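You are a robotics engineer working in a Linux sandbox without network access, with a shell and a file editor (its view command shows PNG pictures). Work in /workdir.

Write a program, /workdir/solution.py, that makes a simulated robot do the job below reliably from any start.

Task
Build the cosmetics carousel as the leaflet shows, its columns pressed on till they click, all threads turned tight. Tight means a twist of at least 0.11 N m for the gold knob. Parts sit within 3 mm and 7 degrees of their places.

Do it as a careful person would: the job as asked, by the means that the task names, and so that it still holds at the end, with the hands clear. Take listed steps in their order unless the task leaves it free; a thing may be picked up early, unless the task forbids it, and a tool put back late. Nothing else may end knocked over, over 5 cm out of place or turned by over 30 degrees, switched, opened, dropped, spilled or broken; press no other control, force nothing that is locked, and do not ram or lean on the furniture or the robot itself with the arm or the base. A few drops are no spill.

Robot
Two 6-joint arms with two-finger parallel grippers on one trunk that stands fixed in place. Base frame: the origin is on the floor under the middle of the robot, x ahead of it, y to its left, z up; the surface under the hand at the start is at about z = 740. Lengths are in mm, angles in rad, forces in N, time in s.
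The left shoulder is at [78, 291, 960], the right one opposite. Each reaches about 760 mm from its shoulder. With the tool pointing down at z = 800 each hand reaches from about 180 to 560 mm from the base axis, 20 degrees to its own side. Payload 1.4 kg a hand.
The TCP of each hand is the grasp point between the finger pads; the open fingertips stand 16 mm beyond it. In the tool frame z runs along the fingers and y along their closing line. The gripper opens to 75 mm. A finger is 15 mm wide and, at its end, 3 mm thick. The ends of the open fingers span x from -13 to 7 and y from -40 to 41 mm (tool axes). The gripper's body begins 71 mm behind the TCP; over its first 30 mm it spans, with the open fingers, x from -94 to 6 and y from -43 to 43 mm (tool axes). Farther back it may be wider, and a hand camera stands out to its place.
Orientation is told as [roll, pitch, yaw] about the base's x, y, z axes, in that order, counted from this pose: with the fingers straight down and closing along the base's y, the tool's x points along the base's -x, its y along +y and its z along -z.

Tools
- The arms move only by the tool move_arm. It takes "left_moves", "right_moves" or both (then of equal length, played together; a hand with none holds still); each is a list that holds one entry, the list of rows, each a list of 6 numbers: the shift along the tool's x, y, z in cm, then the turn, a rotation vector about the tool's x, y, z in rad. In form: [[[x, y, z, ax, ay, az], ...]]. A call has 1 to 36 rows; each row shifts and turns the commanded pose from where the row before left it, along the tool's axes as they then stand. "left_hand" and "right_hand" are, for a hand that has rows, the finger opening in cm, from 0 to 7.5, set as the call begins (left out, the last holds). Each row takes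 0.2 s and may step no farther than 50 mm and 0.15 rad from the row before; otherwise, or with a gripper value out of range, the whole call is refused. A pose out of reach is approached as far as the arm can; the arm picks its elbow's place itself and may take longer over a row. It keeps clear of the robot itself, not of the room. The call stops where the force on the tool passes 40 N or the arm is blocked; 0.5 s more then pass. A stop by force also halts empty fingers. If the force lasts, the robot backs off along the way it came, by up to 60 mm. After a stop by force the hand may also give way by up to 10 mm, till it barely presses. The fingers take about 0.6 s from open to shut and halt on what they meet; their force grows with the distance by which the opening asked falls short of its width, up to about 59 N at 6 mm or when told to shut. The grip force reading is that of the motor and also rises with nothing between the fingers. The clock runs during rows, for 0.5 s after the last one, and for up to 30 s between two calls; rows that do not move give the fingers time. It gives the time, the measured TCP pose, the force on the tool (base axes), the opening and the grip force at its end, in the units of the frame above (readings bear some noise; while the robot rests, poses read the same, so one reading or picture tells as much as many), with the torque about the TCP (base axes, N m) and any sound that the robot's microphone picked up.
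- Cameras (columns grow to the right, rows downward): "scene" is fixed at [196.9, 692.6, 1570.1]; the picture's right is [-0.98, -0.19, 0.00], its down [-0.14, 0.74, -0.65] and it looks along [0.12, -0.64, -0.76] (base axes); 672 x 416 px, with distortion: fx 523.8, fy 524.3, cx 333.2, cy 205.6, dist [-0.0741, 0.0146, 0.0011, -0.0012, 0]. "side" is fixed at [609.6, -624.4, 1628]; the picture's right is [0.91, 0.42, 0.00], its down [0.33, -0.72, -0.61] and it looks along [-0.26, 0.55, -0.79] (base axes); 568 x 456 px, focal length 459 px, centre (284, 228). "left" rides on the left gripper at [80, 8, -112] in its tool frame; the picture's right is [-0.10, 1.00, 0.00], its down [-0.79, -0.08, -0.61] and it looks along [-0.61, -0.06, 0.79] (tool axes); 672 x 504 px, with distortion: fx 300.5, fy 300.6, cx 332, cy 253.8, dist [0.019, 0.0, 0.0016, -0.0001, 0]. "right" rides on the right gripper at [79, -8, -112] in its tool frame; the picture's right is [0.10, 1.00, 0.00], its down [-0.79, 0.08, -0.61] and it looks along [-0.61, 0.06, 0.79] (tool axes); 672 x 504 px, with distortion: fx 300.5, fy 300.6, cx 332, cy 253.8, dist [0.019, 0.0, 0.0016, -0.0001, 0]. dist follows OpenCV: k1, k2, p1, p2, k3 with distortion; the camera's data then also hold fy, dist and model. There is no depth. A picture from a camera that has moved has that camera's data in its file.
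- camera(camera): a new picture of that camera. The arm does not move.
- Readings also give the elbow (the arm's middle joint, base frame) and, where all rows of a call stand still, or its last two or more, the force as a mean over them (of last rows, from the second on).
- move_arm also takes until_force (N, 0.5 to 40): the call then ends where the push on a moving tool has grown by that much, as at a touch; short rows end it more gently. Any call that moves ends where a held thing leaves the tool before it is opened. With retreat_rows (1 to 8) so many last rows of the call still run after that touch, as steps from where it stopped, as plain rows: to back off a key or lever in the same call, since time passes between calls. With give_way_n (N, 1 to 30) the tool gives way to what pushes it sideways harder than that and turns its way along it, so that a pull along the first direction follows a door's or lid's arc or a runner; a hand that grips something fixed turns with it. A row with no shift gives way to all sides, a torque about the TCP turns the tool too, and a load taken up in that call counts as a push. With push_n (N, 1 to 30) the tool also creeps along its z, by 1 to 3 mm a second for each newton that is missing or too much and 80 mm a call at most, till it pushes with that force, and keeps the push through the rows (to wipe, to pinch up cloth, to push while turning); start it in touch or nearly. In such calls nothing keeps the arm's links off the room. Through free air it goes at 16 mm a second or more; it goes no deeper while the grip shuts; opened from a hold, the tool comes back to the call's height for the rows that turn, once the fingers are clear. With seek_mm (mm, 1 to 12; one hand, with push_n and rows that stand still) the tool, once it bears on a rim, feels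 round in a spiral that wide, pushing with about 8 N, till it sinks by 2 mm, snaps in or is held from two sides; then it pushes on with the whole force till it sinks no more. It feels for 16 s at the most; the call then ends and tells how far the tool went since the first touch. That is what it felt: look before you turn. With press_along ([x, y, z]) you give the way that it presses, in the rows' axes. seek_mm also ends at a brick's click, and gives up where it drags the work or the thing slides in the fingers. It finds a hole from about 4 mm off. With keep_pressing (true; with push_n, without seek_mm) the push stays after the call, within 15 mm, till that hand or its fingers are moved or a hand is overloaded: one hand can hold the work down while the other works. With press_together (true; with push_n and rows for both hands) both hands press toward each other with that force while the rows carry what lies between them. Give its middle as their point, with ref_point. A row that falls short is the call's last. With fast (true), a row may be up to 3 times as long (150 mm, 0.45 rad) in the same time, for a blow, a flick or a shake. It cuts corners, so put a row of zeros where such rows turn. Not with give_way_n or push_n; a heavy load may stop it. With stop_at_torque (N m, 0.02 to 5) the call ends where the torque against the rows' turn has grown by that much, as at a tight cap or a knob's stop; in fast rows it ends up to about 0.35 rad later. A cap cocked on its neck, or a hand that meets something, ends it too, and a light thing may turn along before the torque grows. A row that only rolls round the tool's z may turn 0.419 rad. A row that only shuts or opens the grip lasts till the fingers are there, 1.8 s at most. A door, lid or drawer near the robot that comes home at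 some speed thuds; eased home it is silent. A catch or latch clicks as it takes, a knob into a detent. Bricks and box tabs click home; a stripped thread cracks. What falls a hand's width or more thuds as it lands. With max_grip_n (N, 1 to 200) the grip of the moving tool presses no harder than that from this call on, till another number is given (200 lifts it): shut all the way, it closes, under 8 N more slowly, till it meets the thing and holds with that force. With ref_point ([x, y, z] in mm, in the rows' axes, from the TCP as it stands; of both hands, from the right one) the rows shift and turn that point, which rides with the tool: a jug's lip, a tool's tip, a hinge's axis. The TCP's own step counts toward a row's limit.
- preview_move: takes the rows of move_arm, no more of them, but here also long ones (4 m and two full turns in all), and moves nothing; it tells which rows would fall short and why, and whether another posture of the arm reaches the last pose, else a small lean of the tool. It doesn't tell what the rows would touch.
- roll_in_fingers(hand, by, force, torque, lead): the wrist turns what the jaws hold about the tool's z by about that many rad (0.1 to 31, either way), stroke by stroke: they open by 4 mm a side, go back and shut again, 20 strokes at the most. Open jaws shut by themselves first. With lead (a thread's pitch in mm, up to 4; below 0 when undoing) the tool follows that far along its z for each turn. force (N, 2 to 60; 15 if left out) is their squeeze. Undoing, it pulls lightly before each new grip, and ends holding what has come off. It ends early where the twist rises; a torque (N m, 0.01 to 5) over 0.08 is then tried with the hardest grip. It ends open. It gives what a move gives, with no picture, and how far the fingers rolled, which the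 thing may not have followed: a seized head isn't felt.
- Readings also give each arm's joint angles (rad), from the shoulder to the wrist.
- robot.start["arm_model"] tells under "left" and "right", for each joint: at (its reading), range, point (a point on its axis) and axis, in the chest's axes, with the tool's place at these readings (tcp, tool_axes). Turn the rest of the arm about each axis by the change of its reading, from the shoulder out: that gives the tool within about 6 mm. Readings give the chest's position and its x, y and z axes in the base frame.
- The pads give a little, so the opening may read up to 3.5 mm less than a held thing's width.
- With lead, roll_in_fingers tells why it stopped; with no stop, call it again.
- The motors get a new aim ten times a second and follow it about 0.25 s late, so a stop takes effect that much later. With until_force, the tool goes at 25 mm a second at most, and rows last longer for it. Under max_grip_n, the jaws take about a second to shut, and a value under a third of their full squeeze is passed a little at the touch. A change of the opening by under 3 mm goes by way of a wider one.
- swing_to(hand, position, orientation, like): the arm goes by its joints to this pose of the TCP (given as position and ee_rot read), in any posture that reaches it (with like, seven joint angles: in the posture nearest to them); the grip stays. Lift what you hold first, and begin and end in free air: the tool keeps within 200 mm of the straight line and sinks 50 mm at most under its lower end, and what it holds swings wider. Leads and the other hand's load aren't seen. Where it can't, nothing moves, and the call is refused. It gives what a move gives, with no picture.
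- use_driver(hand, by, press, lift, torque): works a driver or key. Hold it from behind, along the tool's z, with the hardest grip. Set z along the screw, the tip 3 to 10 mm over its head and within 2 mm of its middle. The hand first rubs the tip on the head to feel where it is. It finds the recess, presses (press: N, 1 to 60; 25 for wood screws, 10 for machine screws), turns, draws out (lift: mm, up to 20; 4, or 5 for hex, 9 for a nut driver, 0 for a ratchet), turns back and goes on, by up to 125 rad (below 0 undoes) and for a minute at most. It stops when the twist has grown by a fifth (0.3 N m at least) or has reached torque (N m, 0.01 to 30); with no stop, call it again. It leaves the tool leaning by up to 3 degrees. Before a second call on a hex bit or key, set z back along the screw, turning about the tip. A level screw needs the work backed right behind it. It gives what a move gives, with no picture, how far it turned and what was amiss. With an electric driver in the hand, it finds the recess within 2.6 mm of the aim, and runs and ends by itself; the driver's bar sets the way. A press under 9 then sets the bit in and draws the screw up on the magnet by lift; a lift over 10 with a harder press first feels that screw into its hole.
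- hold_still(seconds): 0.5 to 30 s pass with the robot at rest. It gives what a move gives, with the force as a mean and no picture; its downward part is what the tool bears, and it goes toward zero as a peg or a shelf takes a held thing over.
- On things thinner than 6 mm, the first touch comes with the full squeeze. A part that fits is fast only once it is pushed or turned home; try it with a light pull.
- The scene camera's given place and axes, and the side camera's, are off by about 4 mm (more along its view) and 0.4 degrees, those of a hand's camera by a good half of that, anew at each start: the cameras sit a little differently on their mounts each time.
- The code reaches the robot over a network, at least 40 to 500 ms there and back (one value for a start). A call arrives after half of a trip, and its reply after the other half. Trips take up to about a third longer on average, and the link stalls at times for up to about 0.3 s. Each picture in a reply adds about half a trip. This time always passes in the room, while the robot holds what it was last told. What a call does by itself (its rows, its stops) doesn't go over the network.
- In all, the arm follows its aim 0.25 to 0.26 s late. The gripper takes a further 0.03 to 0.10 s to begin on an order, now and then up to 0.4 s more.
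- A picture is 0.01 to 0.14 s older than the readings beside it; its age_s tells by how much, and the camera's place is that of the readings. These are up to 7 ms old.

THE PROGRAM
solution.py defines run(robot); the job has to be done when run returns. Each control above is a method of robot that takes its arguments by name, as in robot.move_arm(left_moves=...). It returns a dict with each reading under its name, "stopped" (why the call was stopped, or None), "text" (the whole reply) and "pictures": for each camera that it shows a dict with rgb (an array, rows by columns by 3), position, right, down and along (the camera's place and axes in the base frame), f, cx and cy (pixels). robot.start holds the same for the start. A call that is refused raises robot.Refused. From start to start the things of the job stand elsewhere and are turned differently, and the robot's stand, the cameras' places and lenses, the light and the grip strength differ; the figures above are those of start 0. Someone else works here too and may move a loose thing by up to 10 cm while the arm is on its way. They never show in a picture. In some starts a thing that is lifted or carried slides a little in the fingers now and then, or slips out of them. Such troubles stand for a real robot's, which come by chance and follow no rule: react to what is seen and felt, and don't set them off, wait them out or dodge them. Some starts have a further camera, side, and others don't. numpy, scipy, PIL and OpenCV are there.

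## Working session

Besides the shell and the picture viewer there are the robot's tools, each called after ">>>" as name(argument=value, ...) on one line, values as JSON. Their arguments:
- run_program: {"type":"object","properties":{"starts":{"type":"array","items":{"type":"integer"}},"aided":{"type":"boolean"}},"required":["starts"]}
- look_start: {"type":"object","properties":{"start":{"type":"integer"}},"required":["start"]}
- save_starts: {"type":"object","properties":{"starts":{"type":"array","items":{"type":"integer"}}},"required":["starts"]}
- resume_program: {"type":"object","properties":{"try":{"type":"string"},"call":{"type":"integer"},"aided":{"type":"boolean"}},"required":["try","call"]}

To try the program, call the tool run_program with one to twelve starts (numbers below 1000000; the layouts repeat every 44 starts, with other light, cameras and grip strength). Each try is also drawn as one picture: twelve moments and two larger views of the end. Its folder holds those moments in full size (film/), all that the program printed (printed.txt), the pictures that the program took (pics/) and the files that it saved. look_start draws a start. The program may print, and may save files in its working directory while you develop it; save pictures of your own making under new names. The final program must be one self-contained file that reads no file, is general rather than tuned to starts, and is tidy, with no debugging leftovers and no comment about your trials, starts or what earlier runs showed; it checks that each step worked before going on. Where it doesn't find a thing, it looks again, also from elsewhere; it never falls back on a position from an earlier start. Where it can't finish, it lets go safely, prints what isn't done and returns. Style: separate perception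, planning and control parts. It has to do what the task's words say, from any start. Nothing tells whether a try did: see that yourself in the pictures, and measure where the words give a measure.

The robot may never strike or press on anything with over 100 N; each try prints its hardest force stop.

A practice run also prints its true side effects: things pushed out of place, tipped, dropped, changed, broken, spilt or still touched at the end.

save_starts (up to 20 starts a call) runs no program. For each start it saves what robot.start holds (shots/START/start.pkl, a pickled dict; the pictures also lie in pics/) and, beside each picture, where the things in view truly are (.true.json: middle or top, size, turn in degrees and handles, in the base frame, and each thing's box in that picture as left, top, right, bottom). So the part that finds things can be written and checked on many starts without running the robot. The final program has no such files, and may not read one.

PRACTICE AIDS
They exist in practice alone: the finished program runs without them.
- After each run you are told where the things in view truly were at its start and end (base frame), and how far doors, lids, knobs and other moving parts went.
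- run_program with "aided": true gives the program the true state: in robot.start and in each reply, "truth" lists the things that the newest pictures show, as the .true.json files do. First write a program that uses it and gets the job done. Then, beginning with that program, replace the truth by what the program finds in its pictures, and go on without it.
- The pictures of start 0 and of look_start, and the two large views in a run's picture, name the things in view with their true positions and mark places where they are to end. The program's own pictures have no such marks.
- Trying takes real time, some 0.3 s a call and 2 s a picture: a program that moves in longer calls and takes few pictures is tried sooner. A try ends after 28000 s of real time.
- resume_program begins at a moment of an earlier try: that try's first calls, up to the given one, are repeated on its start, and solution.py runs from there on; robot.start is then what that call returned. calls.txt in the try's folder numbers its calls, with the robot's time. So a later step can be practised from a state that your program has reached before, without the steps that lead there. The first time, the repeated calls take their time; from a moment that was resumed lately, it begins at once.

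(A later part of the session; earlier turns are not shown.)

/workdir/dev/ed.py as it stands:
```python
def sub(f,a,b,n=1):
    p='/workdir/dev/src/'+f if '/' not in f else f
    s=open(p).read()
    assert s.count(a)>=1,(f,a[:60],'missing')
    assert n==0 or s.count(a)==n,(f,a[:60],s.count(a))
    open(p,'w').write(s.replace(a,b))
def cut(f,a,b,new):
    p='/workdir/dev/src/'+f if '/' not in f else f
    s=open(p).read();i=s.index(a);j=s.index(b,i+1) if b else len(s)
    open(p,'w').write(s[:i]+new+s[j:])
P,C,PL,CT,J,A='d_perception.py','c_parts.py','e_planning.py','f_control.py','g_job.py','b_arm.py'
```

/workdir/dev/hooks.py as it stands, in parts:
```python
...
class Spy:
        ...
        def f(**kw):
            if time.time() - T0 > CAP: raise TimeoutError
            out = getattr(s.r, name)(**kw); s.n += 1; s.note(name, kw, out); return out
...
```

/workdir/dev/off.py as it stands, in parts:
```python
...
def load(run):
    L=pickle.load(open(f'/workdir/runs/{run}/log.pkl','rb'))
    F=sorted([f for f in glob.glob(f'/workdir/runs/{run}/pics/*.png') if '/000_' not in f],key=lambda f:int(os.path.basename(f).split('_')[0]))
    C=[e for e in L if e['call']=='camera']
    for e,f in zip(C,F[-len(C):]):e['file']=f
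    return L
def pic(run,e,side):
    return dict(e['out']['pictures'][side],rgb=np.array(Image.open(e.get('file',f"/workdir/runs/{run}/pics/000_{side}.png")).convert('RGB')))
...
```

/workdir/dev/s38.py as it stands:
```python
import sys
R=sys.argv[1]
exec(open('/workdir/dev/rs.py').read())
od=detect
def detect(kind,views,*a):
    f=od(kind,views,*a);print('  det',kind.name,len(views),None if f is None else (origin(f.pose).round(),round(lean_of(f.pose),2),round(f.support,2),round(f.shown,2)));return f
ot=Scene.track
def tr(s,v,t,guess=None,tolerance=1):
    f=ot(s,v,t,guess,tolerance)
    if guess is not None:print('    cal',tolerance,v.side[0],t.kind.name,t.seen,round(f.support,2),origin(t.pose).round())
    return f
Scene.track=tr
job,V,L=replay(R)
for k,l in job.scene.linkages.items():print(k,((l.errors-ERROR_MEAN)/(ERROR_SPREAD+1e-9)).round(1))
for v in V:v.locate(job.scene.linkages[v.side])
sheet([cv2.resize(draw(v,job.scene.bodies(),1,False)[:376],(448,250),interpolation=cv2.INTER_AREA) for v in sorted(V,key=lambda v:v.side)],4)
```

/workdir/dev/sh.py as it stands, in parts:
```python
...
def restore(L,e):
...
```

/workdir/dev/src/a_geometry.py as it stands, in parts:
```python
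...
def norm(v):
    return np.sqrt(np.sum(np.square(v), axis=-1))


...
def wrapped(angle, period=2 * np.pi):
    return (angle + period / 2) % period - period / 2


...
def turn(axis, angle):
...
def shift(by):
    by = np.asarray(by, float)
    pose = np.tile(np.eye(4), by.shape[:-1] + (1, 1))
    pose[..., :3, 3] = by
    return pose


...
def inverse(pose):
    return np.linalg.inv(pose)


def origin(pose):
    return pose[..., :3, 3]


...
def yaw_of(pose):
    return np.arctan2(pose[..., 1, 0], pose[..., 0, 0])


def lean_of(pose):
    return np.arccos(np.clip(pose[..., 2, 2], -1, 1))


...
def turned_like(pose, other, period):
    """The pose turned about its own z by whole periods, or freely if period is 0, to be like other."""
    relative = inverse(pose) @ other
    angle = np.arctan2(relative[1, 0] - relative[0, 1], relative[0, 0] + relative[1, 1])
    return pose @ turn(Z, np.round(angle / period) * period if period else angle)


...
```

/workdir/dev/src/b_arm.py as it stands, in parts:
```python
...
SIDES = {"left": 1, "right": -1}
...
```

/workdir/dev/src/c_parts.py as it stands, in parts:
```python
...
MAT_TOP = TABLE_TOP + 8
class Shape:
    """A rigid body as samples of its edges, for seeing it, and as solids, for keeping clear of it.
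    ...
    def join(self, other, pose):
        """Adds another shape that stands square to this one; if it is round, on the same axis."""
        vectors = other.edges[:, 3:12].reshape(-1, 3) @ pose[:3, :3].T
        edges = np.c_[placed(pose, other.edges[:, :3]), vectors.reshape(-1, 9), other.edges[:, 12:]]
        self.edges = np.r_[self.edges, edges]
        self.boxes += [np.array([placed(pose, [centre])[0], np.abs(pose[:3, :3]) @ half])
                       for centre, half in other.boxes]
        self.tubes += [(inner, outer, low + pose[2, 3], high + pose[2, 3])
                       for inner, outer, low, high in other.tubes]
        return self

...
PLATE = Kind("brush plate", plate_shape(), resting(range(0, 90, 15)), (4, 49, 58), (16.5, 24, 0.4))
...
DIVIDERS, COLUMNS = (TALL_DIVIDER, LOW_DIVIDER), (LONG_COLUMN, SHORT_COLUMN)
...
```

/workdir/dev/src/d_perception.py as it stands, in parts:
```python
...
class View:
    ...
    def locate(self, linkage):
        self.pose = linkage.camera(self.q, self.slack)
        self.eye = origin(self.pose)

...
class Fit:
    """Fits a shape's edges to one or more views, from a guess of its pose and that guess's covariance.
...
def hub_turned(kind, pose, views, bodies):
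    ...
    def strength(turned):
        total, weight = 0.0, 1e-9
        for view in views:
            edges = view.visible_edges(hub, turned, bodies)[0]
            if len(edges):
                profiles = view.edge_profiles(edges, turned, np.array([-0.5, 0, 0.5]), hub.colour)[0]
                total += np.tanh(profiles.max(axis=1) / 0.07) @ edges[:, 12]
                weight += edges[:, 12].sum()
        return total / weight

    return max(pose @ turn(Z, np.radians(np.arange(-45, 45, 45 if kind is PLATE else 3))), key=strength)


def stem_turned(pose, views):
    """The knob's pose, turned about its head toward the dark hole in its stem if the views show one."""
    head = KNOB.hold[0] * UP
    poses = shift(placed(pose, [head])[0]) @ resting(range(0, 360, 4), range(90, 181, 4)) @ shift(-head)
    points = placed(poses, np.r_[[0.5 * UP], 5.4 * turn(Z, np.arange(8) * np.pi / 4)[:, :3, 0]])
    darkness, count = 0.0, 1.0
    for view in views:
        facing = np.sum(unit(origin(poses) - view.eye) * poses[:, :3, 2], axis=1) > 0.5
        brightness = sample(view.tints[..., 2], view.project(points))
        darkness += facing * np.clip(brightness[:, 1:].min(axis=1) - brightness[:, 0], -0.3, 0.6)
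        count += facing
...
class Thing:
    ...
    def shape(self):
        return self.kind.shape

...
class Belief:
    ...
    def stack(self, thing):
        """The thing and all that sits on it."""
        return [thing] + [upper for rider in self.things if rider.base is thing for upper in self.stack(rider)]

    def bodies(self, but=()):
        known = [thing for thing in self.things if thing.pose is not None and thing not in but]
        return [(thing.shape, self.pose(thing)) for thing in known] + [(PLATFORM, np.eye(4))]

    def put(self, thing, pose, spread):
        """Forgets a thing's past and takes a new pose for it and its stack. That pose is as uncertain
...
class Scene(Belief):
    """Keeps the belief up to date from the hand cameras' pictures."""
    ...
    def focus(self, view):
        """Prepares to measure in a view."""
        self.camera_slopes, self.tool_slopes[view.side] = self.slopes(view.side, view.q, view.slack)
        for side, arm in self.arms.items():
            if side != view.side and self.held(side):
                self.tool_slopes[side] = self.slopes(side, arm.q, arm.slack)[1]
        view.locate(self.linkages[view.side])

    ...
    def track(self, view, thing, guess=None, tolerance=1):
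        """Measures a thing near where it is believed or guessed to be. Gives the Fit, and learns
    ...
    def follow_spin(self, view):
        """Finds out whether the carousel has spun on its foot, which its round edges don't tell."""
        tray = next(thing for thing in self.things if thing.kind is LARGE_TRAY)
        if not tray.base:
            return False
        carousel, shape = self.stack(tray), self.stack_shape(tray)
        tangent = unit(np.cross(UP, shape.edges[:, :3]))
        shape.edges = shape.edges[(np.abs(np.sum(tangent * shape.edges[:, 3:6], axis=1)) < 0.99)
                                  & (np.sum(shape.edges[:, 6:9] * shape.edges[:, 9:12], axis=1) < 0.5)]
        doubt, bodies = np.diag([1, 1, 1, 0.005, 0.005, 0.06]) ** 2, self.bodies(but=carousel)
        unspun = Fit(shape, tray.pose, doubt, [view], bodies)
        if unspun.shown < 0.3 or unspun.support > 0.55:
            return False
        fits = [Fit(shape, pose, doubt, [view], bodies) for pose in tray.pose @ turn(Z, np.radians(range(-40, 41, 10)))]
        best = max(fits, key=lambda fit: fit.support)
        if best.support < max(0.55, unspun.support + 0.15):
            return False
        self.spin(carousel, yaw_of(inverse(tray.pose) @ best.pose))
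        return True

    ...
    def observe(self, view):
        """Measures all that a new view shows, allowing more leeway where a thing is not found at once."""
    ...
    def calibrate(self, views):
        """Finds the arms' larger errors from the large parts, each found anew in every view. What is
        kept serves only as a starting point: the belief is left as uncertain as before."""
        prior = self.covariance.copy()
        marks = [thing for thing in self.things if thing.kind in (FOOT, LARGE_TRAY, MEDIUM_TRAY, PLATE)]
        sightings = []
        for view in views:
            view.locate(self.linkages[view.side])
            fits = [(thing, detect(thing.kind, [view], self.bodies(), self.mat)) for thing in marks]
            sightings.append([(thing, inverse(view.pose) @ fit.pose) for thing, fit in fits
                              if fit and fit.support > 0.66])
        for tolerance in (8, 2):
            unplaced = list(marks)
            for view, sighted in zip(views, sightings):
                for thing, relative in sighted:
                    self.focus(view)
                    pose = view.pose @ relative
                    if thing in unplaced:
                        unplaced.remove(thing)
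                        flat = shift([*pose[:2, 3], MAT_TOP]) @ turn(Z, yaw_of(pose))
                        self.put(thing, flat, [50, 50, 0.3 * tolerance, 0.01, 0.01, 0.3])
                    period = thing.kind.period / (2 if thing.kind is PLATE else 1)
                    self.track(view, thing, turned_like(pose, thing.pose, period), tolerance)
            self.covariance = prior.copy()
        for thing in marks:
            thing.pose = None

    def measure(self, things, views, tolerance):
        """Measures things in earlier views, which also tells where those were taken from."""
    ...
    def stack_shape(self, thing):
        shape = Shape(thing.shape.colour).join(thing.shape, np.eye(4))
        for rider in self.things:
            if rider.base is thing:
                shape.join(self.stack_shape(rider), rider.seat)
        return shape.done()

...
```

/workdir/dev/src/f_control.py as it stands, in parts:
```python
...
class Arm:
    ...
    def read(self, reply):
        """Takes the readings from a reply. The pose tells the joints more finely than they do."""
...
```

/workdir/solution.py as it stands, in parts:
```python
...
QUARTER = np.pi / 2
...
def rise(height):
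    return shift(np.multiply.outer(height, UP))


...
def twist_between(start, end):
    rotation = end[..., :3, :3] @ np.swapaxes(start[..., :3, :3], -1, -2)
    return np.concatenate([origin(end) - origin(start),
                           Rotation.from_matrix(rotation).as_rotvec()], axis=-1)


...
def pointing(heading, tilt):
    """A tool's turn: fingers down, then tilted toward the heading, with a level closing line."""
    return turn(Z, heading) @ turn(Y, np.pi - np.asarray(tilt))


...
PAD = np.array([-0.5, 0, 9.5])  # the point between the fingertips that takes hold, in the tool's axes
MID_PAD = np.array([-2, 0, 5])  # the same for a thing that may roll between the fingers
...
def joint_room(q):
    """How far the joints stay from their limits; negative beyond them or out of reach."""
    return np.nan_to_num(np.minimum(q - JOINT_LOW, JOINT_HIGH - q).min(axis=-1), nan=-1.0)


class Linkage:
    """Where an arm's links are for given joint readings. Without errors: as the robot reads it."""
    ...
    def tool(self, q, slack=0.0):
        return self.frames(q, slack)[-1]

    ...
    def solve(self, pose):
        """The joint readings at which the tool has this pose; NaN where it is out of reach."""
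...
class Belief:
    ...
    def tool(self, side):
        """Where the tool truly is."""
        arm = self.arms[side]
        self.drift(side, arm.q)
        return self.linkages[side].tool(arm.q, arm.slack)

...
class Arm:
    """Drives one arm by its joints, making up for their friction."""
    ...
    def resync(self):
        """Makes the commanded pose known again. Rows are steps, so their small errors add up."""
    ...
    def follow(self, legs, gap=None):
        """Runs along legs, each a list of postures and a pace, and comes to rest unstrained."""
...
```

View /workdir/dev/m.png

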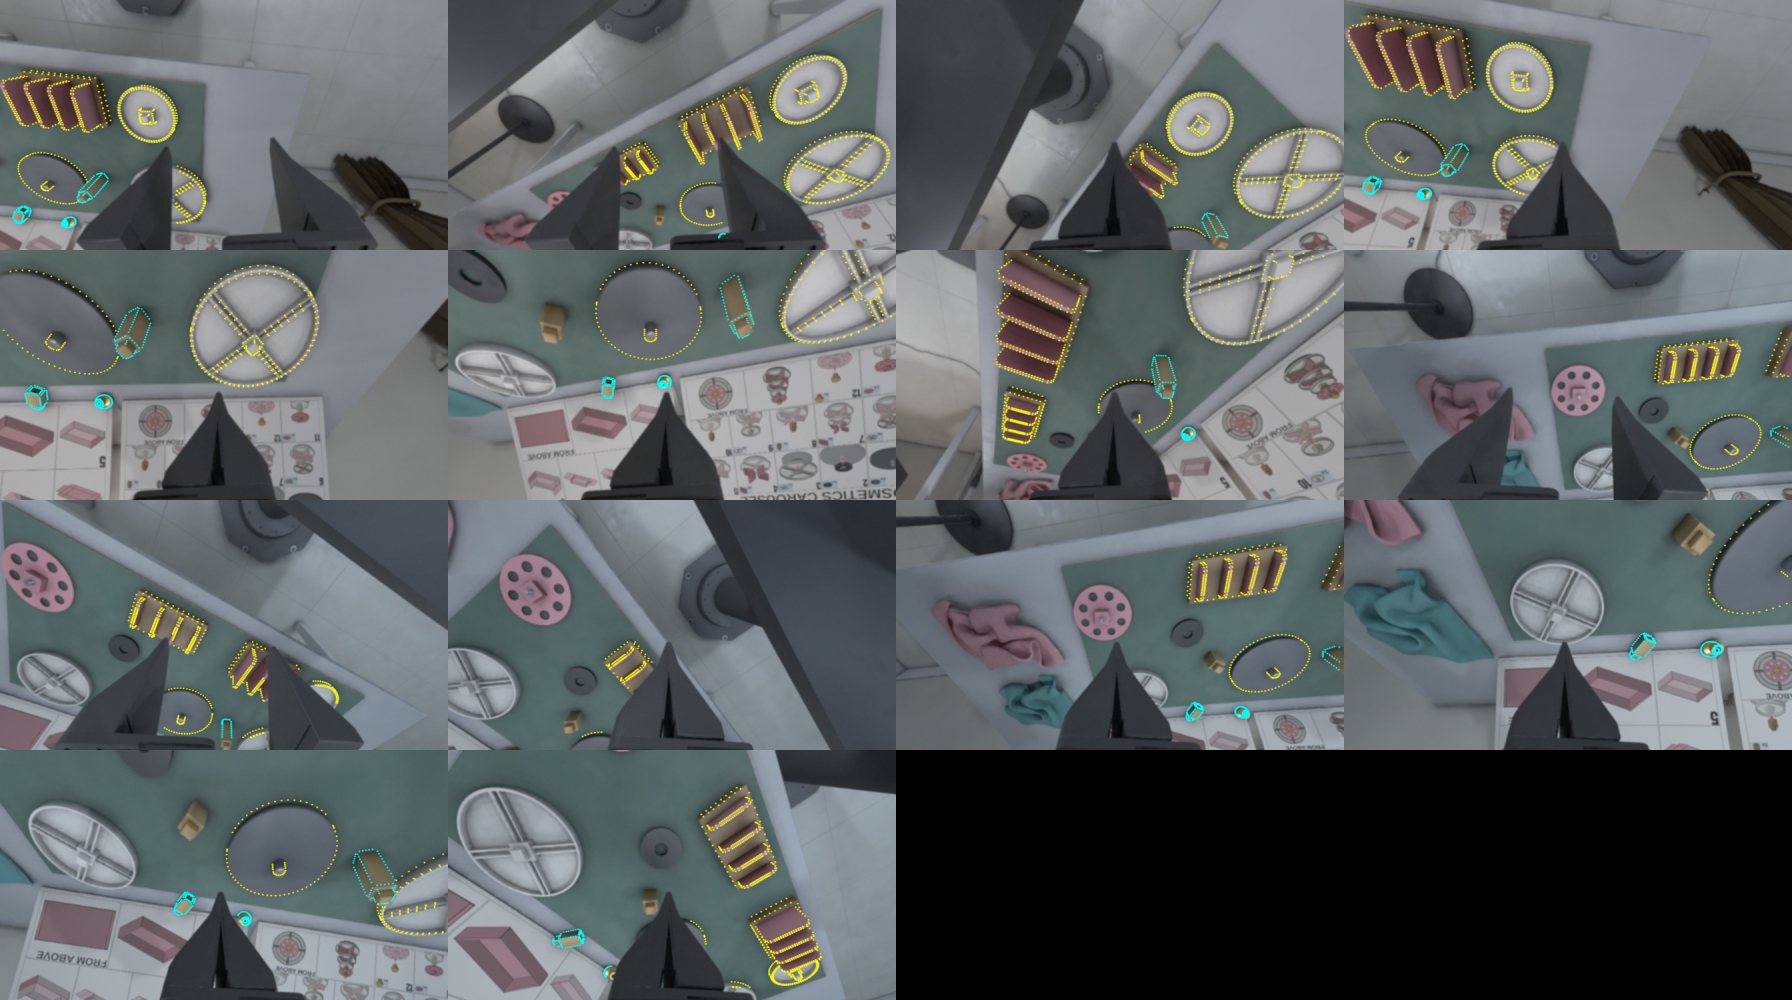

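```bash
cd /workdir; cat > /tmp/e.py <<'E'
exec(open('/workdir/dev/ed.py').read())
cut(P,"        sightings = []\n        for view in views:","            self.covariance = prior.copy()",'''        for view in views:
            view.locate(self.linkages[view.side])
        sightings = {}
        for thing in marks:
            fits = [detect(thing.kind, [view], self.bodies(), self.mat) for view in views]
            fits = [fit for fit in fits if fit and fit.support > 0.66 and lean_of(fit.pose) < 0.25]
            for fit in fits:
                if np.mean([norm(origin(other.pose - fit.pose)) < 80 for other in fits]) > 0.5:
                    sightings[fit.views[0], thing] = inverse(fit.views[0].pose) @ fit.pose
        for tolerance in (8, 2):
            unplaced = list(marks)
            for view, thing in filter(sightings.__contains__, itertools.product(views, marks)):
                self.focus(view)
                pose = view.pose @ sightings[view, thing]
                if thing in unplaced:
                    unplaced.remove(thing)
                    flat = shift([*pose[:2, 3], MAT_TOP]) @ turn(Z, yaw_of(pose))
                    self.put(thing, flat, [50, 50, 0.3 * tolerance, 0.01, 0.01, 0.3])
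                period = thing.kind.period / (2 if thing.kind is PLATE else 1)
                self.track(view, thing, turned_like(pose, thing.pose, period), tolerance)
''')
E
python /tmp/e.py; sed -i 's/^Scene.track=tr/Scene.track=tr\noc=Scene.calibrate\ndef cal(s,v):\n    oc(s,v)\n    for k,l in s.linkages.items():print(k,((l.errors-ERROR_MEAN)\/(ERROR_SPREAD+1e-9)).round(1)[:36].tolist())\nScene.calibrate=cal/' dev/s38.py; python dev/s38.py 018_start13238 | grep -v " 1 None\| 1 (" | cut -c1-250 | head -120
```

```text
    cal 8 l foot True 0.81 [596.  11. 748.]
    cal 8 l large tray True 0.72 [595. 271. 748.]
    cal 8 l foot True 0.7 [586.   1. 748.]
    cal 8 l large tray True 0.83 [600. 252. 748.]
    cal 8 l foot True 0.76 [583. -16. 748.]
    cal 8 l brush plate True 0.82 [ 420. -346.  748.]
    cal 8 r foot True 0.81 [586. -18. 747.]
    cal 8 r brush plate True 0.94 [ 418. -345.  749.]
    cal 8 r brush plate True 0.93 [ 409. -342.  749.]
    cal 8 r medium tray True 0.78 [ 615. -295.  748.]
    cal 8 r brush plate True 0.95 [ 408. -341.  749.]
    cal 8 r foot True 0.69 [573. -16. 747.]
    cal 8 r brush plate True 0.94 [ 408. -341.  749.]
    cal 8 r medium tray True 0.9 [ 616. -295.  748.]
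    cal 8 r medium tray False 0.8 [ 616. -295.  748.]
    cal 8 r medium tray True 0.94 [ 616. -294.  748.]
    cal 2 l foot True 0.81 [575. -14. 748.]
    cal 2 l large tray True 0.72 [591. 251. 748.]
    cal 2 l foot True 0.7 [576. -16. 748.]
    cal 2 l large tray True 0.83 [591. 250. 748.]
    cal 2 l foot True 0.76 [574. -18. 748.]
    cal 2 l brush plate True 0.82 [ 409. -344.  748.]
    cal 2 r foot True 0.79 [573. -17. 748.]
    cal 2 r brush plate True 0.94 [ 410. -341.  748.]
    cal 2 r brush plate True 0.93 [ 409. -341.  748.]
    cal 2 r medium tray True 0.78 [ 616. -296.  748.]
    cal 2 r brush plate True 0.95 [ 409. -341.  748.]
    cal 2 r foot True 0.72 [573. -16. 748.]
    cal 2 r brush plate True 0.94 [ 409. -341.  748.]
    cal 2 r medium tray True 0.9 [ 616. -296.  748.]
    cal 2 r medium tray False 0.8 [ 616. -296.  748.]
    cal 2 r medium tray True 0.94 [ 616. -296.  748.]
left [-0.7, 0.3, -0.2, 0.8, -0.8, 0.0, 0.2, 0.3, 0.0, -0.1, 1.4, 1.4, -0.1, -0.2, -0.0, 0.7, -0.2, 0.2, 0.0, 0.5, 0.0, 0.0, 0.0, 0.0, -0.1, -0.2, -0.2, -0.1, -0.3, 0.1, -0.1, 0.8, -1.0, -0.5, -0.4, -0.1]
right [0.9, -0.1, -0.2, 0.1, -0.5, 0.0, -0.4, 0.8, 0.6, 1.8, -0.2, -1.2, -0.8, -0.7, -0.2, 1.0, 0.4, -0.3, 0.0, 1.1, 0.2, 0.5, -0.1, 0.0, 0.4, 0.1, -0.6, 0.1, -1.1, -0.0, -0.5, 0.9, 0.0, -1.1, 0.1, 0.7]
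  det foot 14 (array([573., -16., 748.]), np.float64(0.0), np.float64(0.6), np.float64(1.0))
  det large tray 14 (array([589., 252., 749.]), np.float64(0.01), np.float64(0.65), np.float64(1.0))
  det medium tray 14 (array([ 617., -296.,  747.]), np.float64(0.01), np.float64(0.64), np.float64(1.0))
  det brush plate 14 (array([ 410., -341.,  749.]), np.float64(0.0), np.float64(0.9), np.float64(1.0))
  det rack of the tall dividers 14 (array([376.,  86., 749.]), np.float64(0.01), np.float64(0.6), np.float64(1.0))
  det rack of the low dividers 14 (array([ 374., -127.,  749.]), np.float64(0.01), np.float64(0.7), np.float64(1.0))
  det small tray 14 (array([389., 228., 750.]), np.float64(0.01), np.float64(0.6), np.float64(1.0))
  det glide ring 14 (array([ 470., -187.,  748.]), np.float64(0.01), np.float64(0.85), np.float64(1.0))
  det long column 14 (array([555.,  96., 749.]), np.float64(0.0), np.float64(0.65), np.float64(1.0))
  det short column 14 (array([ 531., -135.,  748.]), np.float64(0.01), np.float64(0.69), np.float64(1.0))
  det short column 14 (array([ 691., -144.,  751.]), np.float64(1.45), np.float64(0.61), np.float64(1.0))
  det gold knob 14 (array([740., -36., 741.]), np.float64(0.96), np.float64(0.59), np.float64(1.0))
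left [-0.9 -0.1 -0.4  0.9 -1.1  0.   0.6  0.7  0.1 -0.2  1.4  1.4  0.2  0.4 -0.1  1.5  0.2 -0.   0.   0.1  0.   0.1  0.1  0.  -0.  -0.2 -0.8 -1.1 -0.7 -0.2 -0.2  0.8 -1.  -0.3 -0.3 -0.1 -0.
  0.6  0.6  0.7  0.1 -0.4]
right [ 1.   0.7 -0.8 -0.6 -0.6  0.  -0.7  0.8  0.5  1.9 -0.2 -1.2 -2.3 -0.7 -0.7  0.9  0.3 -0.7  0.   0.7  0.2  0.7 -0.2  0.   0.3 -0.3 -1.3 -0.3 -1.5 -0.5 -0.5  0.8  0.1 -1.1 -0.1  0.7  0.4
  0.5  0.2  0.1 -0.6 -0. ]
```

```bash
cd /workdir; cat > /tmp/e.py <<'E'
exec(open('/workdir/dev/ed.py').read())
cut(P,"        sightings = {}\n","                if thing in unplaced:",'''        sightings = []
        for thing in marks:
            fits = [detect(thing.kind, [view], self.bodies(), self.mat) for view in views]
            fits = [fit for fit in fits if fit and fit.support > 0.66 and lean_of(fit.pose) < 0.25]
            for fit in fits:
                if np.mean([norm(origin(other.pose - fit.pose)) < 80 for other in fits]) > 0.5:
                    sightings.append((fit.support, thing, fit.views[0], inverse(fit.views[0].pose) @ fit.pose))
        for tolerance in (8, 2):
            unplaced = list(marks)
            for _, thing, view, relative in sorted(sightings, key=lambda sighting: -sighting[0]):
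                self.focus(view)
                pose = view.pose @ relative
''')
sub(P,"            thing.pose = None\n\n    def measure","            thing.pose, thing.seen = None, False\n\n    def measure")
E
python /tmp/e.py; (python dev/rs.py $(ls runs | grep '^018\|^017') > /tmp/rs.txt 2>&1 &) ; grep -c . runs/018*/trace.txt | head -3; grep -B1 -A1 SPIN runs/018*/trace.txt | grep SPIN | sed 's/runs.018_start//;s/.trace.txt//' | tr '\n' ';'; echo; grep SPIN runs/017*/trace.txt | sed 's/runs.017_start//;s/.trace.txt//' | tr '\n' ';'
```

```text
runs/018_start13211/trace.txt:521
runs/018_start13215/trace.txt:517
runs/018_start13222/trace.txt:755
13211:576 1187s SPIN -45;13211:611 1284s SPIN 44;13211:681 1477s SPIN -45;13211:730 1589s SPIN -41;13215:516 1086s SPIN -7;13215:519 1090s SPIN -7;13215:708 1576s SPIN 39;13215:711 1581s SPIN -46;13222:244 472s SPIN -48;13222:438 786s SPIN 24;13222:597 1057s SPIN 0;13222:876 1626s SPIN 8;13222:879 1630s SPIN -8;13222:895 1656s SPIN 37;13222:922 1694s SPIN 21;13222:933 1713s SPIN 14;13222:952 1742s SPIN 39;13222:976 1777s SPIN 39;13222:979 1781s SPIN -19;13222:1027 1855s SPIN -9;13226:437 763s SPIN 3;13226:536 956s SPIN -24;13226:586 1060s SPIN 41;13226:600 1079s SPIN 40;13227:807 1416s SPIN 42;13227:942 1776s SPIN -40;13227:958 1818s SPIN -10;13227:971 1844s SPIN -6;13227:991 1886s SPIN -8;13227:1079 2069s SPIN -7;13228:581 1151s SPIN 44;13228:715 1520s SPIN 43;13234:645 1421s SPIN 41;13234:730 1646s SPIN -30;13239:398 667s SPIN 48;13239:583 994s SPIN 48;
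8814:458 988s SPIN 2;8814:621 1379s SPIN -24;8814:662 1486s SPIN 9;8823:603 1428s SPIN 43;
```

```bash
cd /workdir; cat > dev/sp.py <<'E'
exec(open('/workdir/dev/sh.py').read())
def before(L,run,n):
    i=[k for k,e in enumerate(L) if e['n']==n][0];e=L[i];p=[x for x in L[:i] if 'state' in x][-1]
    st=dict(p['state'],arms=e['state']['arms'])
    st['things']=[a if a[1:3]==b[1:3] else b for a,b in zip(p['state']['things'],e['state']['things'])]
    job=restore(L,dict(state=st,cov=p['cov']));sc=job.scene
    for k in SIDES:sc.postures[k]=p['state']['arms'][k]['q']
    return job,sc,sc.view(e['side'],pic(run,e,e['side']))
if sys.argv[0].endswith('sp.py'):
  of=Scene.follow_spin;F=[];oi=Fit.__init__
  def fi(s,*a):oi(s,*a);F.append(s)
  Fit.__init__=fi
  def seen(s):return ''.join(str(int(t.seen)) for t in s.stack(s.things[1]) if t.kind in DIVIDERS)
  def fs(s,v):
    F.clear();a=seen(s);y=yaw_of(s.things[1].pose);o=of(s,v)
    d=lambda f:'%.2f/%.2f/%.0f'%(f.support,f.shown,f.weights.sum())
    print(len(s.stack(s.things[1])),'seen',a,*([d(F[0]),d(max(F,key=lambda f:f.support))] if F else []),o,round(57*wrapped(yaw_of(s.things[1].pose)-y)),end=' ');return o
  Scene.follow_spin=fs
  for run in sys.argv[1:]:
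    N=[(int(l.split()[0]),l.split()[-1]) for l in open(f'/workdir/runs/{run}/trace.txt') if 'SPIN' in l]
    if N:L=load(run)
    for n,a in N:
        if L[n]['call']!='camera':continue
        job,sc,v=before(L,run,n);print(run[9:],n,a,'|',end=' ');sc.observe(v);print('after',seen(sc))
E
python dev/sp.py $(ls runs | grep '^018\|^017')
```

```text
8814 458 2 | 9 seen 000011 0.54/0.45/15 0.82/0.45/15 True 2 after 000011
8814 662 9 | 15 seen 00000000 0.26/0.46/14 0.82/0.54/15 True 9 after 00000000
8823 603 43 | 16 seen 00000000 0.75/0.52/15 0.75/0.52/15 False 0 after 00000000
13211 576 -45 | 16 seen 00001000 0.36/0.63/16 0.74/0.45/14 True 38 after 00000000
13211 611 44 | 16 seen 00000000 0.77/0.44/13 0.77/0.44/13 False 0 after 00000000
13211 681 -45 | 16 seen 00000000 0.43/0.54/15 0.70/0.64/16 True -45 after 00000000
13211 730 -41 | 16 seen 10100000 0.37/0.53/23 0.73/0.64/23 True -39 after 11100010
13215 516 -7 | 15 seen 00000000 0.26/0.44/14 0.79/0.45/14 True -7 after 00000000
13215 519 -7 | 15 seen 00000000 0.28/0.44/14 0.82/0.45/14 True -7 after 00000000
13215 708 39 | 16 seen 00000000 0.26/0.43/12 0.64/0.46/15 True 39 after 00000000
13215 711 -46 | 16 seen 00000000 0.27/0.40/23 0.61/0.59/28 True -46 after 10110001
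13222 597 0 | 14 seen 00000000 0.53/0.37/10 0.69/0.35/10 True 0 after 00000000
13222 876 8 | 16 seen 00000000 0.30/0.42/13 0.83/0.44/14 True 11 after 00000000
13222 879 -8 | 16 seen 00000000 0.27/0.43/13 0.82/0.45/14 True -8 after 00000000
13222 895 37 | 16 seen 00000000 0.28/0.56/16 0.67/0.42/13 True 39 after 00000000
13222 922 21 | 16 seen 00000000 0.35/0.64/23 0.63/0.71/23 True 21 after 10110100
13222 933 14 | 16 seen 00000000 0.31/0.43/14 0.81/0.46/14 True 14 after 00000000
13222 952 39 | 16 seen 00000000 0.36/0.59/17 0.39/0.59/16 False 0 after 00000000
13222 976 39 | 16 seen 00000000 0.26/0.48/15 0.65/0.57/19 True 39 after 00001000
13222 979 -19 | 16 seen 01000000 0.36/0.57/20 0.58/0.65/21 True -19 after 11100001
13222 1027 -9 | 16 seen 01100000 0.48/0.72/21 0.69/0.69/19 True -9 after 11100001
13226 437 3 | 10 seen 0001100 0.45/0.44/17 0.63/0.40/15 True 3 after 0001100
13226 586 41 | 15 seen 00000000 0.36/0.48/14 0.70/0.43/14 True 41 after 00000000
13226 600 40 | 15 seen 00000000 0.30/0.45/14 0.45/0.49/14 False 0 after 00000000
13227 807 42 | 16 seen 00000000 0.39/0.35/10 0.83/0.21/6 True 38 after 00000000
13227 942 -40 | 16 seen 00000000 0.34/0.35/11 0.74/0.27/8 True 49 after 00000000
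13227 958 -10 | 16 seen 00000000 0.29/0.43/13 0.78/0.49/15 True -11 after 00000000
13227 971 -6 | 16 seen 00000000 0.27/0.50/14 0.83/0.45/14 True -9 after 00000000
13227 991 -8 | 16 seen 00000000 0.28/0.39/12 0.77/0.43/13 True -7 after 00000000
13227 1079 -7 | 16 seen 00000000 0.26/0.43/14 0.83/0.48/14 True -7 after 00000000
13228 581 44 | 16 seen 00000000 0.43/0.30/8 0.43/0.30/8 False 0 after 00000000
13228 715 43 | 16 seen 00000000 0.29/0.46/12 0.80/0.37/10 True 39 after 00000000
13234 645 41 | 16 seen 00000000 0.65/0.61/17 0.65/0.61/17 False 0 after 00000000
13234 730 -30 | 16 seen 00000000 0.25/0.52/14 0.69/0.44/12 True -30 after 00000000
```

```bash
cd /workdir; cat > /tmp/e.py <<'E'
exec(open('/workdir/dev/ed.py').read())
sub(P,'''        carousel, shape = self.stack(tray), self.stack_shape(tray)
        tangent =''','''        carousel, shape = self.stack(tray), Shape(tray.shape.colour)
        for part in carousel:
            shape.join(part.shape, inverse(tray.pose) @ part.pose)
        tangent =''')
sub(P,'''        best = max(fits, key=lambda fit: fit.support)
        if best.support < max(0.55, unspun.support + 0.15):''','''        best = max(fits, key=lambda fit: fit.support * min(1, fit.shown / unspun.shown)
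                   - 0.15 * abs(yaw_of(inverse(tray.pose) @ fit.pose)))
        if best.support < max(0.55, unspun.support + 0.15):''')
sub(C,"np.abs(pose[:3, :3]) @ half","np.abs(pose[:3, :3]).round() @ half")
sub(C,"that stands square to this one","that stands about square to this one")
E
python /tmp/e.py; python dev/sp.py $(ls runs | grep '^018\|^017'); cat /tmp/rs.txt
```

```text
8814 458 2 | 9 seen 000011 0.68/0.44/15 0.68/0.44/15 False 0 after 000011
8814 662 9 | 15 seen 00000000 0.89/0.55/15 0.89/0.55/15 False 0 after 00000000
8823 603 43 | 16 seen 00000000 0.85/0.52/15 0.85/0.52/15 False 0 after 00000000
13211 576 -45 | 16 seen 00001000 0.79/0.61/17 0.79/0.61/17 False 0 after 00001000
13211 611 44 | 16 seen 00000000 0.81/0.47/13 0.81/0.47/13 False 0 after 00000000
13211 681 -45 | 16 seen 00000000 0.87/0.52/15 0.87/0.52/15 False 0 after 00000000
13211 730 -41 | 16 seen 10100000 0.43/0.54/24 0.60/0.57/20 True 42 after 11010001
13215 516 -7 | 15 seen 00000000 0.85/0.46/14 0.85/0.46/14 False 0 after 00000000
13215 519 -7 | 15 seen 00000000 0.84/0.46/14 0.84/0.46/14 False 0 after 00000000
13215 708 39 | 16 seen 00000000 0.88/0.40/12 0.88/0.40/12 False 0 after 00000000
13215 711 -46 | 16 seen 00000000 0.27/0.45/22 0.59/0.59/27 True -46 after 10110001
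13222 597 0 | 14 seen 00000000 0.84/0.33/9 0.84/0.33/9 False 0 after 00000000
13222 876 8 | 16 seen 00000000 0.22/0.42/14 0.87/0.45/14 True 21 after 00000000
13222 879 -8 | 16 seen 00000000 0.90/0.43/14 0.90/0.43/14 False 0 after 00000000
13222 895 37 | 16 seen 00000000 0.65/0.56/17 0.65/0.56/17 False 0 after 00000000
13222 922 21 | 16 seen 00000000 0.37/0.58/21 0.53/0.69/24 False 0 after 10010000
13222 933 14 | 16 seen 00000000 0.26/0.42/14 0.80/0.50/16 True 19 after 00000000
13222 952 39 | 16 seen 00000000 0.60/0.59/19 0.60/0.59/19 False 0 after 00000000
13222 976 39 | 16 seen 00000000 0.66/0.48/16 0.66/0.48/16 False 0 after 00000000
13222 979 -19 | 16 seen 01000000 0.36/0.53/19 0.60/0.62/17 True -18 after 11100001
13222 1027 -9 | 16 seen 01100000 0.51/0.74/20 0.56/0.71/21 False 0 after 01100000
13226 437 3 | 10 seen 0001100 0.65/0.44/17 0.65/0.44/17 False 0 after 0001100
13226 586 41 | 15 seen 00000000 0.92/0.50/14 0.92/0.50/14 False 0 after 00000000
13226 600 40 | 15 seen 00000000 0.73/0.46/15 0.73/0.46/15 False 0 after 00000000
13227 807 42 | 16 seen 00000000 0.68/0.38/11 0.68/0.38/11 False 0 after 00000000
13227 942 -40 | 16 seen 00000000 0.66/0.36/11 0.66/0.36/11 False 0 after 00000000
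13227 958 -10 | 16 seen 00000000 0.88/0.47/13 0.88/0.47/13 False 0 after 00000000
13227 971 -6 | 16 seen 00000000 0.85/0.48/14 0.85/0.48/14 False 0 after 00000000
13227 991 -8 | 16 seen 00000000 0.85/0.41/12 0.85/0.41/12 False 0 after 00000000
13227 1079 -7 | 16 seen 00000000 0.86/0.44/13 0.86/0.44/13 False 0 after 00000000
13228 581 44 | 16 seen 00000000 0.72/0.33/9 0.72/0.33/9 False 0 after 00000000
13228 715 43 | 16 seen 00000000 0.67/0.49/13 0.67/0.49/13 False 0 after 00000000
13234 645 41 | 16 seen 00000000 0.74/0.61/16 0.74/0.61/16 False 0 after 00000000
13234 730 -30 | 16 seen 00000000 0.24/0.50/14 0.77/0.42/11 True 18 after 00000000
Traceback (most recent call last):
  File "/workdir/dev/rs.py", line 21, in <module>
    t0=time.time();job,V,L=replay(run);sc=job.scene;n=int(run.split('start')[1])%44
                           ~~~~~~^^^^^
  File "/workdir/dev/rs.py", line 4, in replay
    L=load(run);C=[e for e in L if e['call']=='camera'];st=dict(L[0]['out']);st['pictures']={s:pic(run,L[0],s) for s in SIDES}
  File "<string>", line 8, in load
FileNotFoundError: [Errno 2] No such file or directory: '/workdir/runs/017_start8811/log.pkl'
```

```bash
cd /workdir; (python dev/rs.py $(ls runs/01[78]*/log.pkl | cut -d/ -f2) > /tmp/rs.txt 2>&1 &) ; cp solution.py dev/run018.py; cat > dev/e10.py <<'E'

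def run(robot):
    import pickle
    arms = {s: Arm(robot, s, []) for s in SIDES}
    L, R = arms['left'], arms['right']
    plate = shift([430, -60, 1010])
    out = []
    for roll in (QUARTER, -QUARTER):
        az = np.arctan2(-360, 370)
        hold = plate @ rise(2) @ pointing(az, QUARTER) @ turn(Z, roll) @ shift(-PAD - [0, 0, 40])
        R.follow([([R.nominal.solve(shift([330, -250, 1150]) @ pointing(0, 0.5))], 0.8)], 44)
        L.follow([([L.nominal.solve(hold)], 0.7)], 3); L.resync()
        R.follow([([R.nominal.solve(plate @ rise(130) @ pointing(0.5, 0.5))], 0.8)], 44); R.resync()
        for tilt in (0.15, 0.7):
            for heading in np.arange(-1, 2.2, 0.5):
                for toward in (0, 30):
                    top = plate @ shift([-toward * np.cos(az), -toward * np.sin(az), 110]) @ pointing(heading, tilt) @ shift(-MID_PAD)
                    poses = np.r_[[R.nominal.tool(R.aim)], rise(-np.arange(0, 120, 4.0)) @ top]
                    steps = twist_between(np.eye(4), inverse(poses[:-1]) @ poses[1:]) * np.repeat([0.1, 1], 3)
                    try: r = robot.preview_move(right_moves=[steps.tolist()])
                    except Exception as e: r = {'text': 'EXC ' + str(e)}
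                    out.append((roll, tilt, heading, toward, L.q, poses, r.get('text')))
    pickle.dump(out, open('prev.pkl', 'wb')); print(out[0][-1], out[5][-1], out[17][-1], sep='\n')
E
cat dev/src/*.py dev/e10.py > solution.py
```

```text
(no output)
```

>>> run_program(starts=[0])

```text
start 0: the program crashed; ended at 14 s after 4 calls; force stops 0; side effects: none; picture: runs/019_start0/film.png
truly, at the start (base frame, mm): carousel foot middle [373.0, -19.0, 766.0], turned -88.0 degrees; glide ring middle [326.0, -228.0, 752.0], turned 176.0 degrees; large round tray middle [435.0, 228.0, 764.0], turned -88.0 degrees; medium round tray middle [498.0, -298.0, 764.0], turned 8.0 degrees; small round tray middle [214.0, 256.0, 764.0], turned -154.0 degrees; brush plate middle [319.0, -360.0, 763.0], turned -78.0 degrees; tall divider middle [238.0, 143.0, 781.0], turned 2.0 degrees; tall divider middle [239.0, 109.0, 781.0], turned 2.0 degrees; tall divider middle [240.0, 75.0, 781.0], turned 2.0 degrees; tall divider middle [241.0, 41.0, 781.0], turned 2.0 degrees; low divider middle [244.0, -67.0, 769.0], turned 2.0 degrees; low divider middle [245.0, -101.0, 769.0], turned 2.0 degrees; low divider middle [246.0, -135.0, 769.0], turned 2.0 degrees; low divider middle [247.0, -169.0, 769.0], turned 2.0 degrees; long bamboo column middle [508.0, -127.0, 787.0], turned -1.0 degrees; short bamboo column middle [339.0, -132.0, 772.0], turned -34.0 degrees
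truly, at the end (base frame, mm): carousel foot middle [373.0, -19.0, 766.0], turned -88.0 degrees; glide ring middle [326.0, -228.0, 752.0], turned 176.0 degrees; large round tray middle [435.0, 228.0, 764.0], turned -88.0 degrees; medium round tray middle [498.0, -298.0, 764.0], turned 8.0 degrees; small round tray middle [214.0, 256.0, 764.0], turned -154.0 degrees; brush plate middle [319.0, -360.0, 763.0], turned -78.0 degrees; tall divider middle [238.0, 143.0, 781.0], turned 2.0 degrees; tall divider middle [239.0, 109.0, 781.0], turned 2.0 degrees; tall divider middle [240.0, 75.0, 781.0], turned 2.0 degrees; tall divider middle [241.0, 41.0, 781.0], turned 2.0 degrees; low divider middle [244.0, -67.0, 769.0], turned 2.0 degrees; low divider middle [245.0, -101.0, 769.0], turned 2.0 degrees; low divider middle [246.0, -135.0, 769.0], turned 2.0 degrees; low divider middle [247.0, -169.0, 769.0], turned 2.0 degrees; long bamboo column middle [508.0, -127.0, 787.0], turned -1.0 degrees; short bamboo column middle [339.0, -132.0, 772.0], turned -34.0 degrees
  r = _umath_linalg.det(a, signature=signature)
Traceback (most recent call last):
  File "solution.py", line 2476, in run
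    R.follow([([R.nominal.solve(plate @ rise(130) @ pointing(0.5, 0.5))], 0.8)], 44); R.resync()
    ~~~~~~~~^^^^^^^^^^^^^^^^^^^^^^^^^^^^^^^^^^^^^^^^^^^^^^^^^^^^^^^^^^^^^^^^^^^^^^^^
  File "solution.py", line 1720, in follow
    sizes = np.maximum(self.steps(postures)[1],
                       ~~~~~~~~~~^^^^^^^^^^
  File "solution.py", line 1683, in steps
    steps = twist_between(np.eye(4), inverse(poses[:-1]) @ poses[1:])
  File "solution.py", line 93, in twist_between
    Rotation.from_matrix(rotation).as_rotvec()], axis=-1)
    ~~~~~~~~~~~~~~~~~~~~^^^^^^^^^^
  File "scipy/spatial/transform/_rotation.pyx", line 1159, in scipy.spatial.transform._rotation.Rotation.from_matrix
numpy.linalg.LinAlgError: SVD did not converge
```

```bash
cd /workdir; sed -i 's/shift(\[430, -60, 1010\])/shift([420, -80, 950])/; s/np.arctan2(-360, 370)/np.arctan2(-380, 360)/; s/shift(\[330, -250, 1150\]) @ pointing(0, 0.5)/shift([330, -280, 1060]) @ pointing(0, 0.6)/; s/rise(130) @ pointing(0.5, 0.5)/rise(110) @ pointing(0.5, 0.7)/; s/np.sin(az), 110\])/np.sin(az), 80])/; s/np.arange(0, 120, 4.0)/np.arange(0, 90, 3.0)/; s/(0.15, 0.7)/(0.35, 0.8)/' dev/e10.py; cat > /tmp/t.py <<'E'
exec(open('/workdir/dev/off.py').read())
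L,R=Linkage('left'),Linkage('right');plate=shift([420,-80,950]);az=np.arctan2(-380,360)
for r in (1,-1):print(L.solve(plate @ rise(2) @ pointing(az, QUARTER) @ turn(Z, r*QUARTER) @ shift(-PAD - [0, 0, 40])))
print(R.solve(shift([330, -280, 1060]) @ pointing(0, 0.6)),R.solve(plate@rise(110) @ pointing(0.5, 0.7)))
for t in (.35,.8):print(joint_room(R.solve(plate@rise(80)@pointing(np.arange(-1,2.2,.5),t)@shift(-MID_PAD))))
E
python /tmp/t.py;cat dev/src/*.py dev/e10.py > solution.py
```

```text
[-0.95  0.52  2.52 -1.46 -0.14  1.57]
[-0.67  0.52  2.52 -1.46  0.14 -1.57]
[ 0.09 -0.34  1.85  1.03  0.05  0.08] [0.56 0.13 1.48 0.83 0.04 0.04]
[-0.38 -0.04  0.16  0.24  0.19  0.01 -0.29]
[-0.54  0.34  0.82  0.98  0.87  0.46 -0.29]
```

>>> run_program(starts=[0])

```text
start 0: the program ran to its end; ended at 44 s after 68 calls; force stops 0; side effects: none; picture: runs/020_start0/film.png
truly, at the start (base frame, mm): carousel foot middle [373.0, -19.0, 766.0], turned -88.0 degrees; glide ring middle [326.0, -228.0, 752.0], turned 176.0 degrees; large round tray middle [435.0, 228.0, 764.0], turned -88.0 degrees; medium round tray middle [498.0, -298.0, 764.0], turned 8.0 degrees; small round tray middle [214.0, 256.0, 764.0], turned -154.0 degrees; brush plate middle [319.0, -360.0, 763.0], turned -78.0 degrees; tall divider middle [238.0, 143.0, 781.0], turned 2.0 degrees; tall divider middle [239.0, 109.0, 781.0], turned 2.0 degrees; tall divider middle [240.0, 75.0, 781.0], turned 2.0 degrees; tall divider middle [241.0, 41.0, 781.0], turned 2.0 degrees; low divider middle [244.0, -67.0, 769.0], turned 2.0 degrees; low divider middle [245.0, -101.0, 769.0], turned 2.0 degrees; low divider middle [246.0, -135.0, 769.0], turned 2.0 degrees; low divider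 middle [247.0, -169.0, 769.0], turned 2.0 degrees; long bamboo column middle [508.0, -127.0, 787.0], turned -1.0 degrees; short bamboo column middle [339.0, -132.0, 772.0], turned -34.0 degrees
truly, at the end (base frame, mm): carousel foot middle [373.0, -19.0, 766.0], turned -88.0 degrees; glide ring middle [326.0, -228.0, 752.0], turned 176.0 degrees; large round tray middle [435.0, 228.0, 764.0], turned -88.0 degrees; medium round tray middle [498.0, -298.0, 764.0], turned 8.0 degrees; small round tray middle [214.0, 256.0, 764.0], turned -154.0 degrees; brush plate middle [319.0, -360.0, 763.0], turned -78.0 degrees; tall divider middle [238.0, 143.0, 781.0], turned 2.0 degrees; tall divider middle [239.0, 109.0, 781.0], turned 2.0 degrees; tall divider middle [240.0, 75.0, 781.0], turned 2.0 degrees; tall divider middle [241.0, 41.0, 781.0], turned 2.0 degrees; low divider middle [244.0, -67.0, 769.0], turned 2.0 degrees; low divider middle [245.0, -101.0, 769.0], turned 2.0 degrees; low divider middle [246.0, -135.0, 769.0], turned 2.0 degrees; low divider middle [247.0, -169.0, 769.0], turned 2.0 degrees; long bamboo column middle [508.0, -127.0, 787.0], turned -1.0 degrees; short bamboo column middle [339.0, -132.0, 772.0], turned -34.0 degrees
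right hand would fall short: row 1, 2, 3, 4, 5, 6, 7, 8, 9, 10, 11, 12, 13, 14, 15, 16, 17 (row 1: joint 4 at its end (1 is at the shoulder); short by 5.0 mm and 0.349 rad; another posture of the arm reaches the last pose)
every row is in reach
right hand would fall short: row 2, 3, 4, 5, 6, 7, 8, 9, 10, 11, 12, 13, 14, 15, 16, 17, 18, 19, 20, 21, 22, 23, 24, 25, 26, 27, 28, 29, 30 (row 2: the arm would meet the other arm; short by 3.0 mm and 0.017 rad; no clear posture reaches the last pose from here; it does with the tool turned by [-0.017, 0.227, -0.14] rad about the base axes)
```

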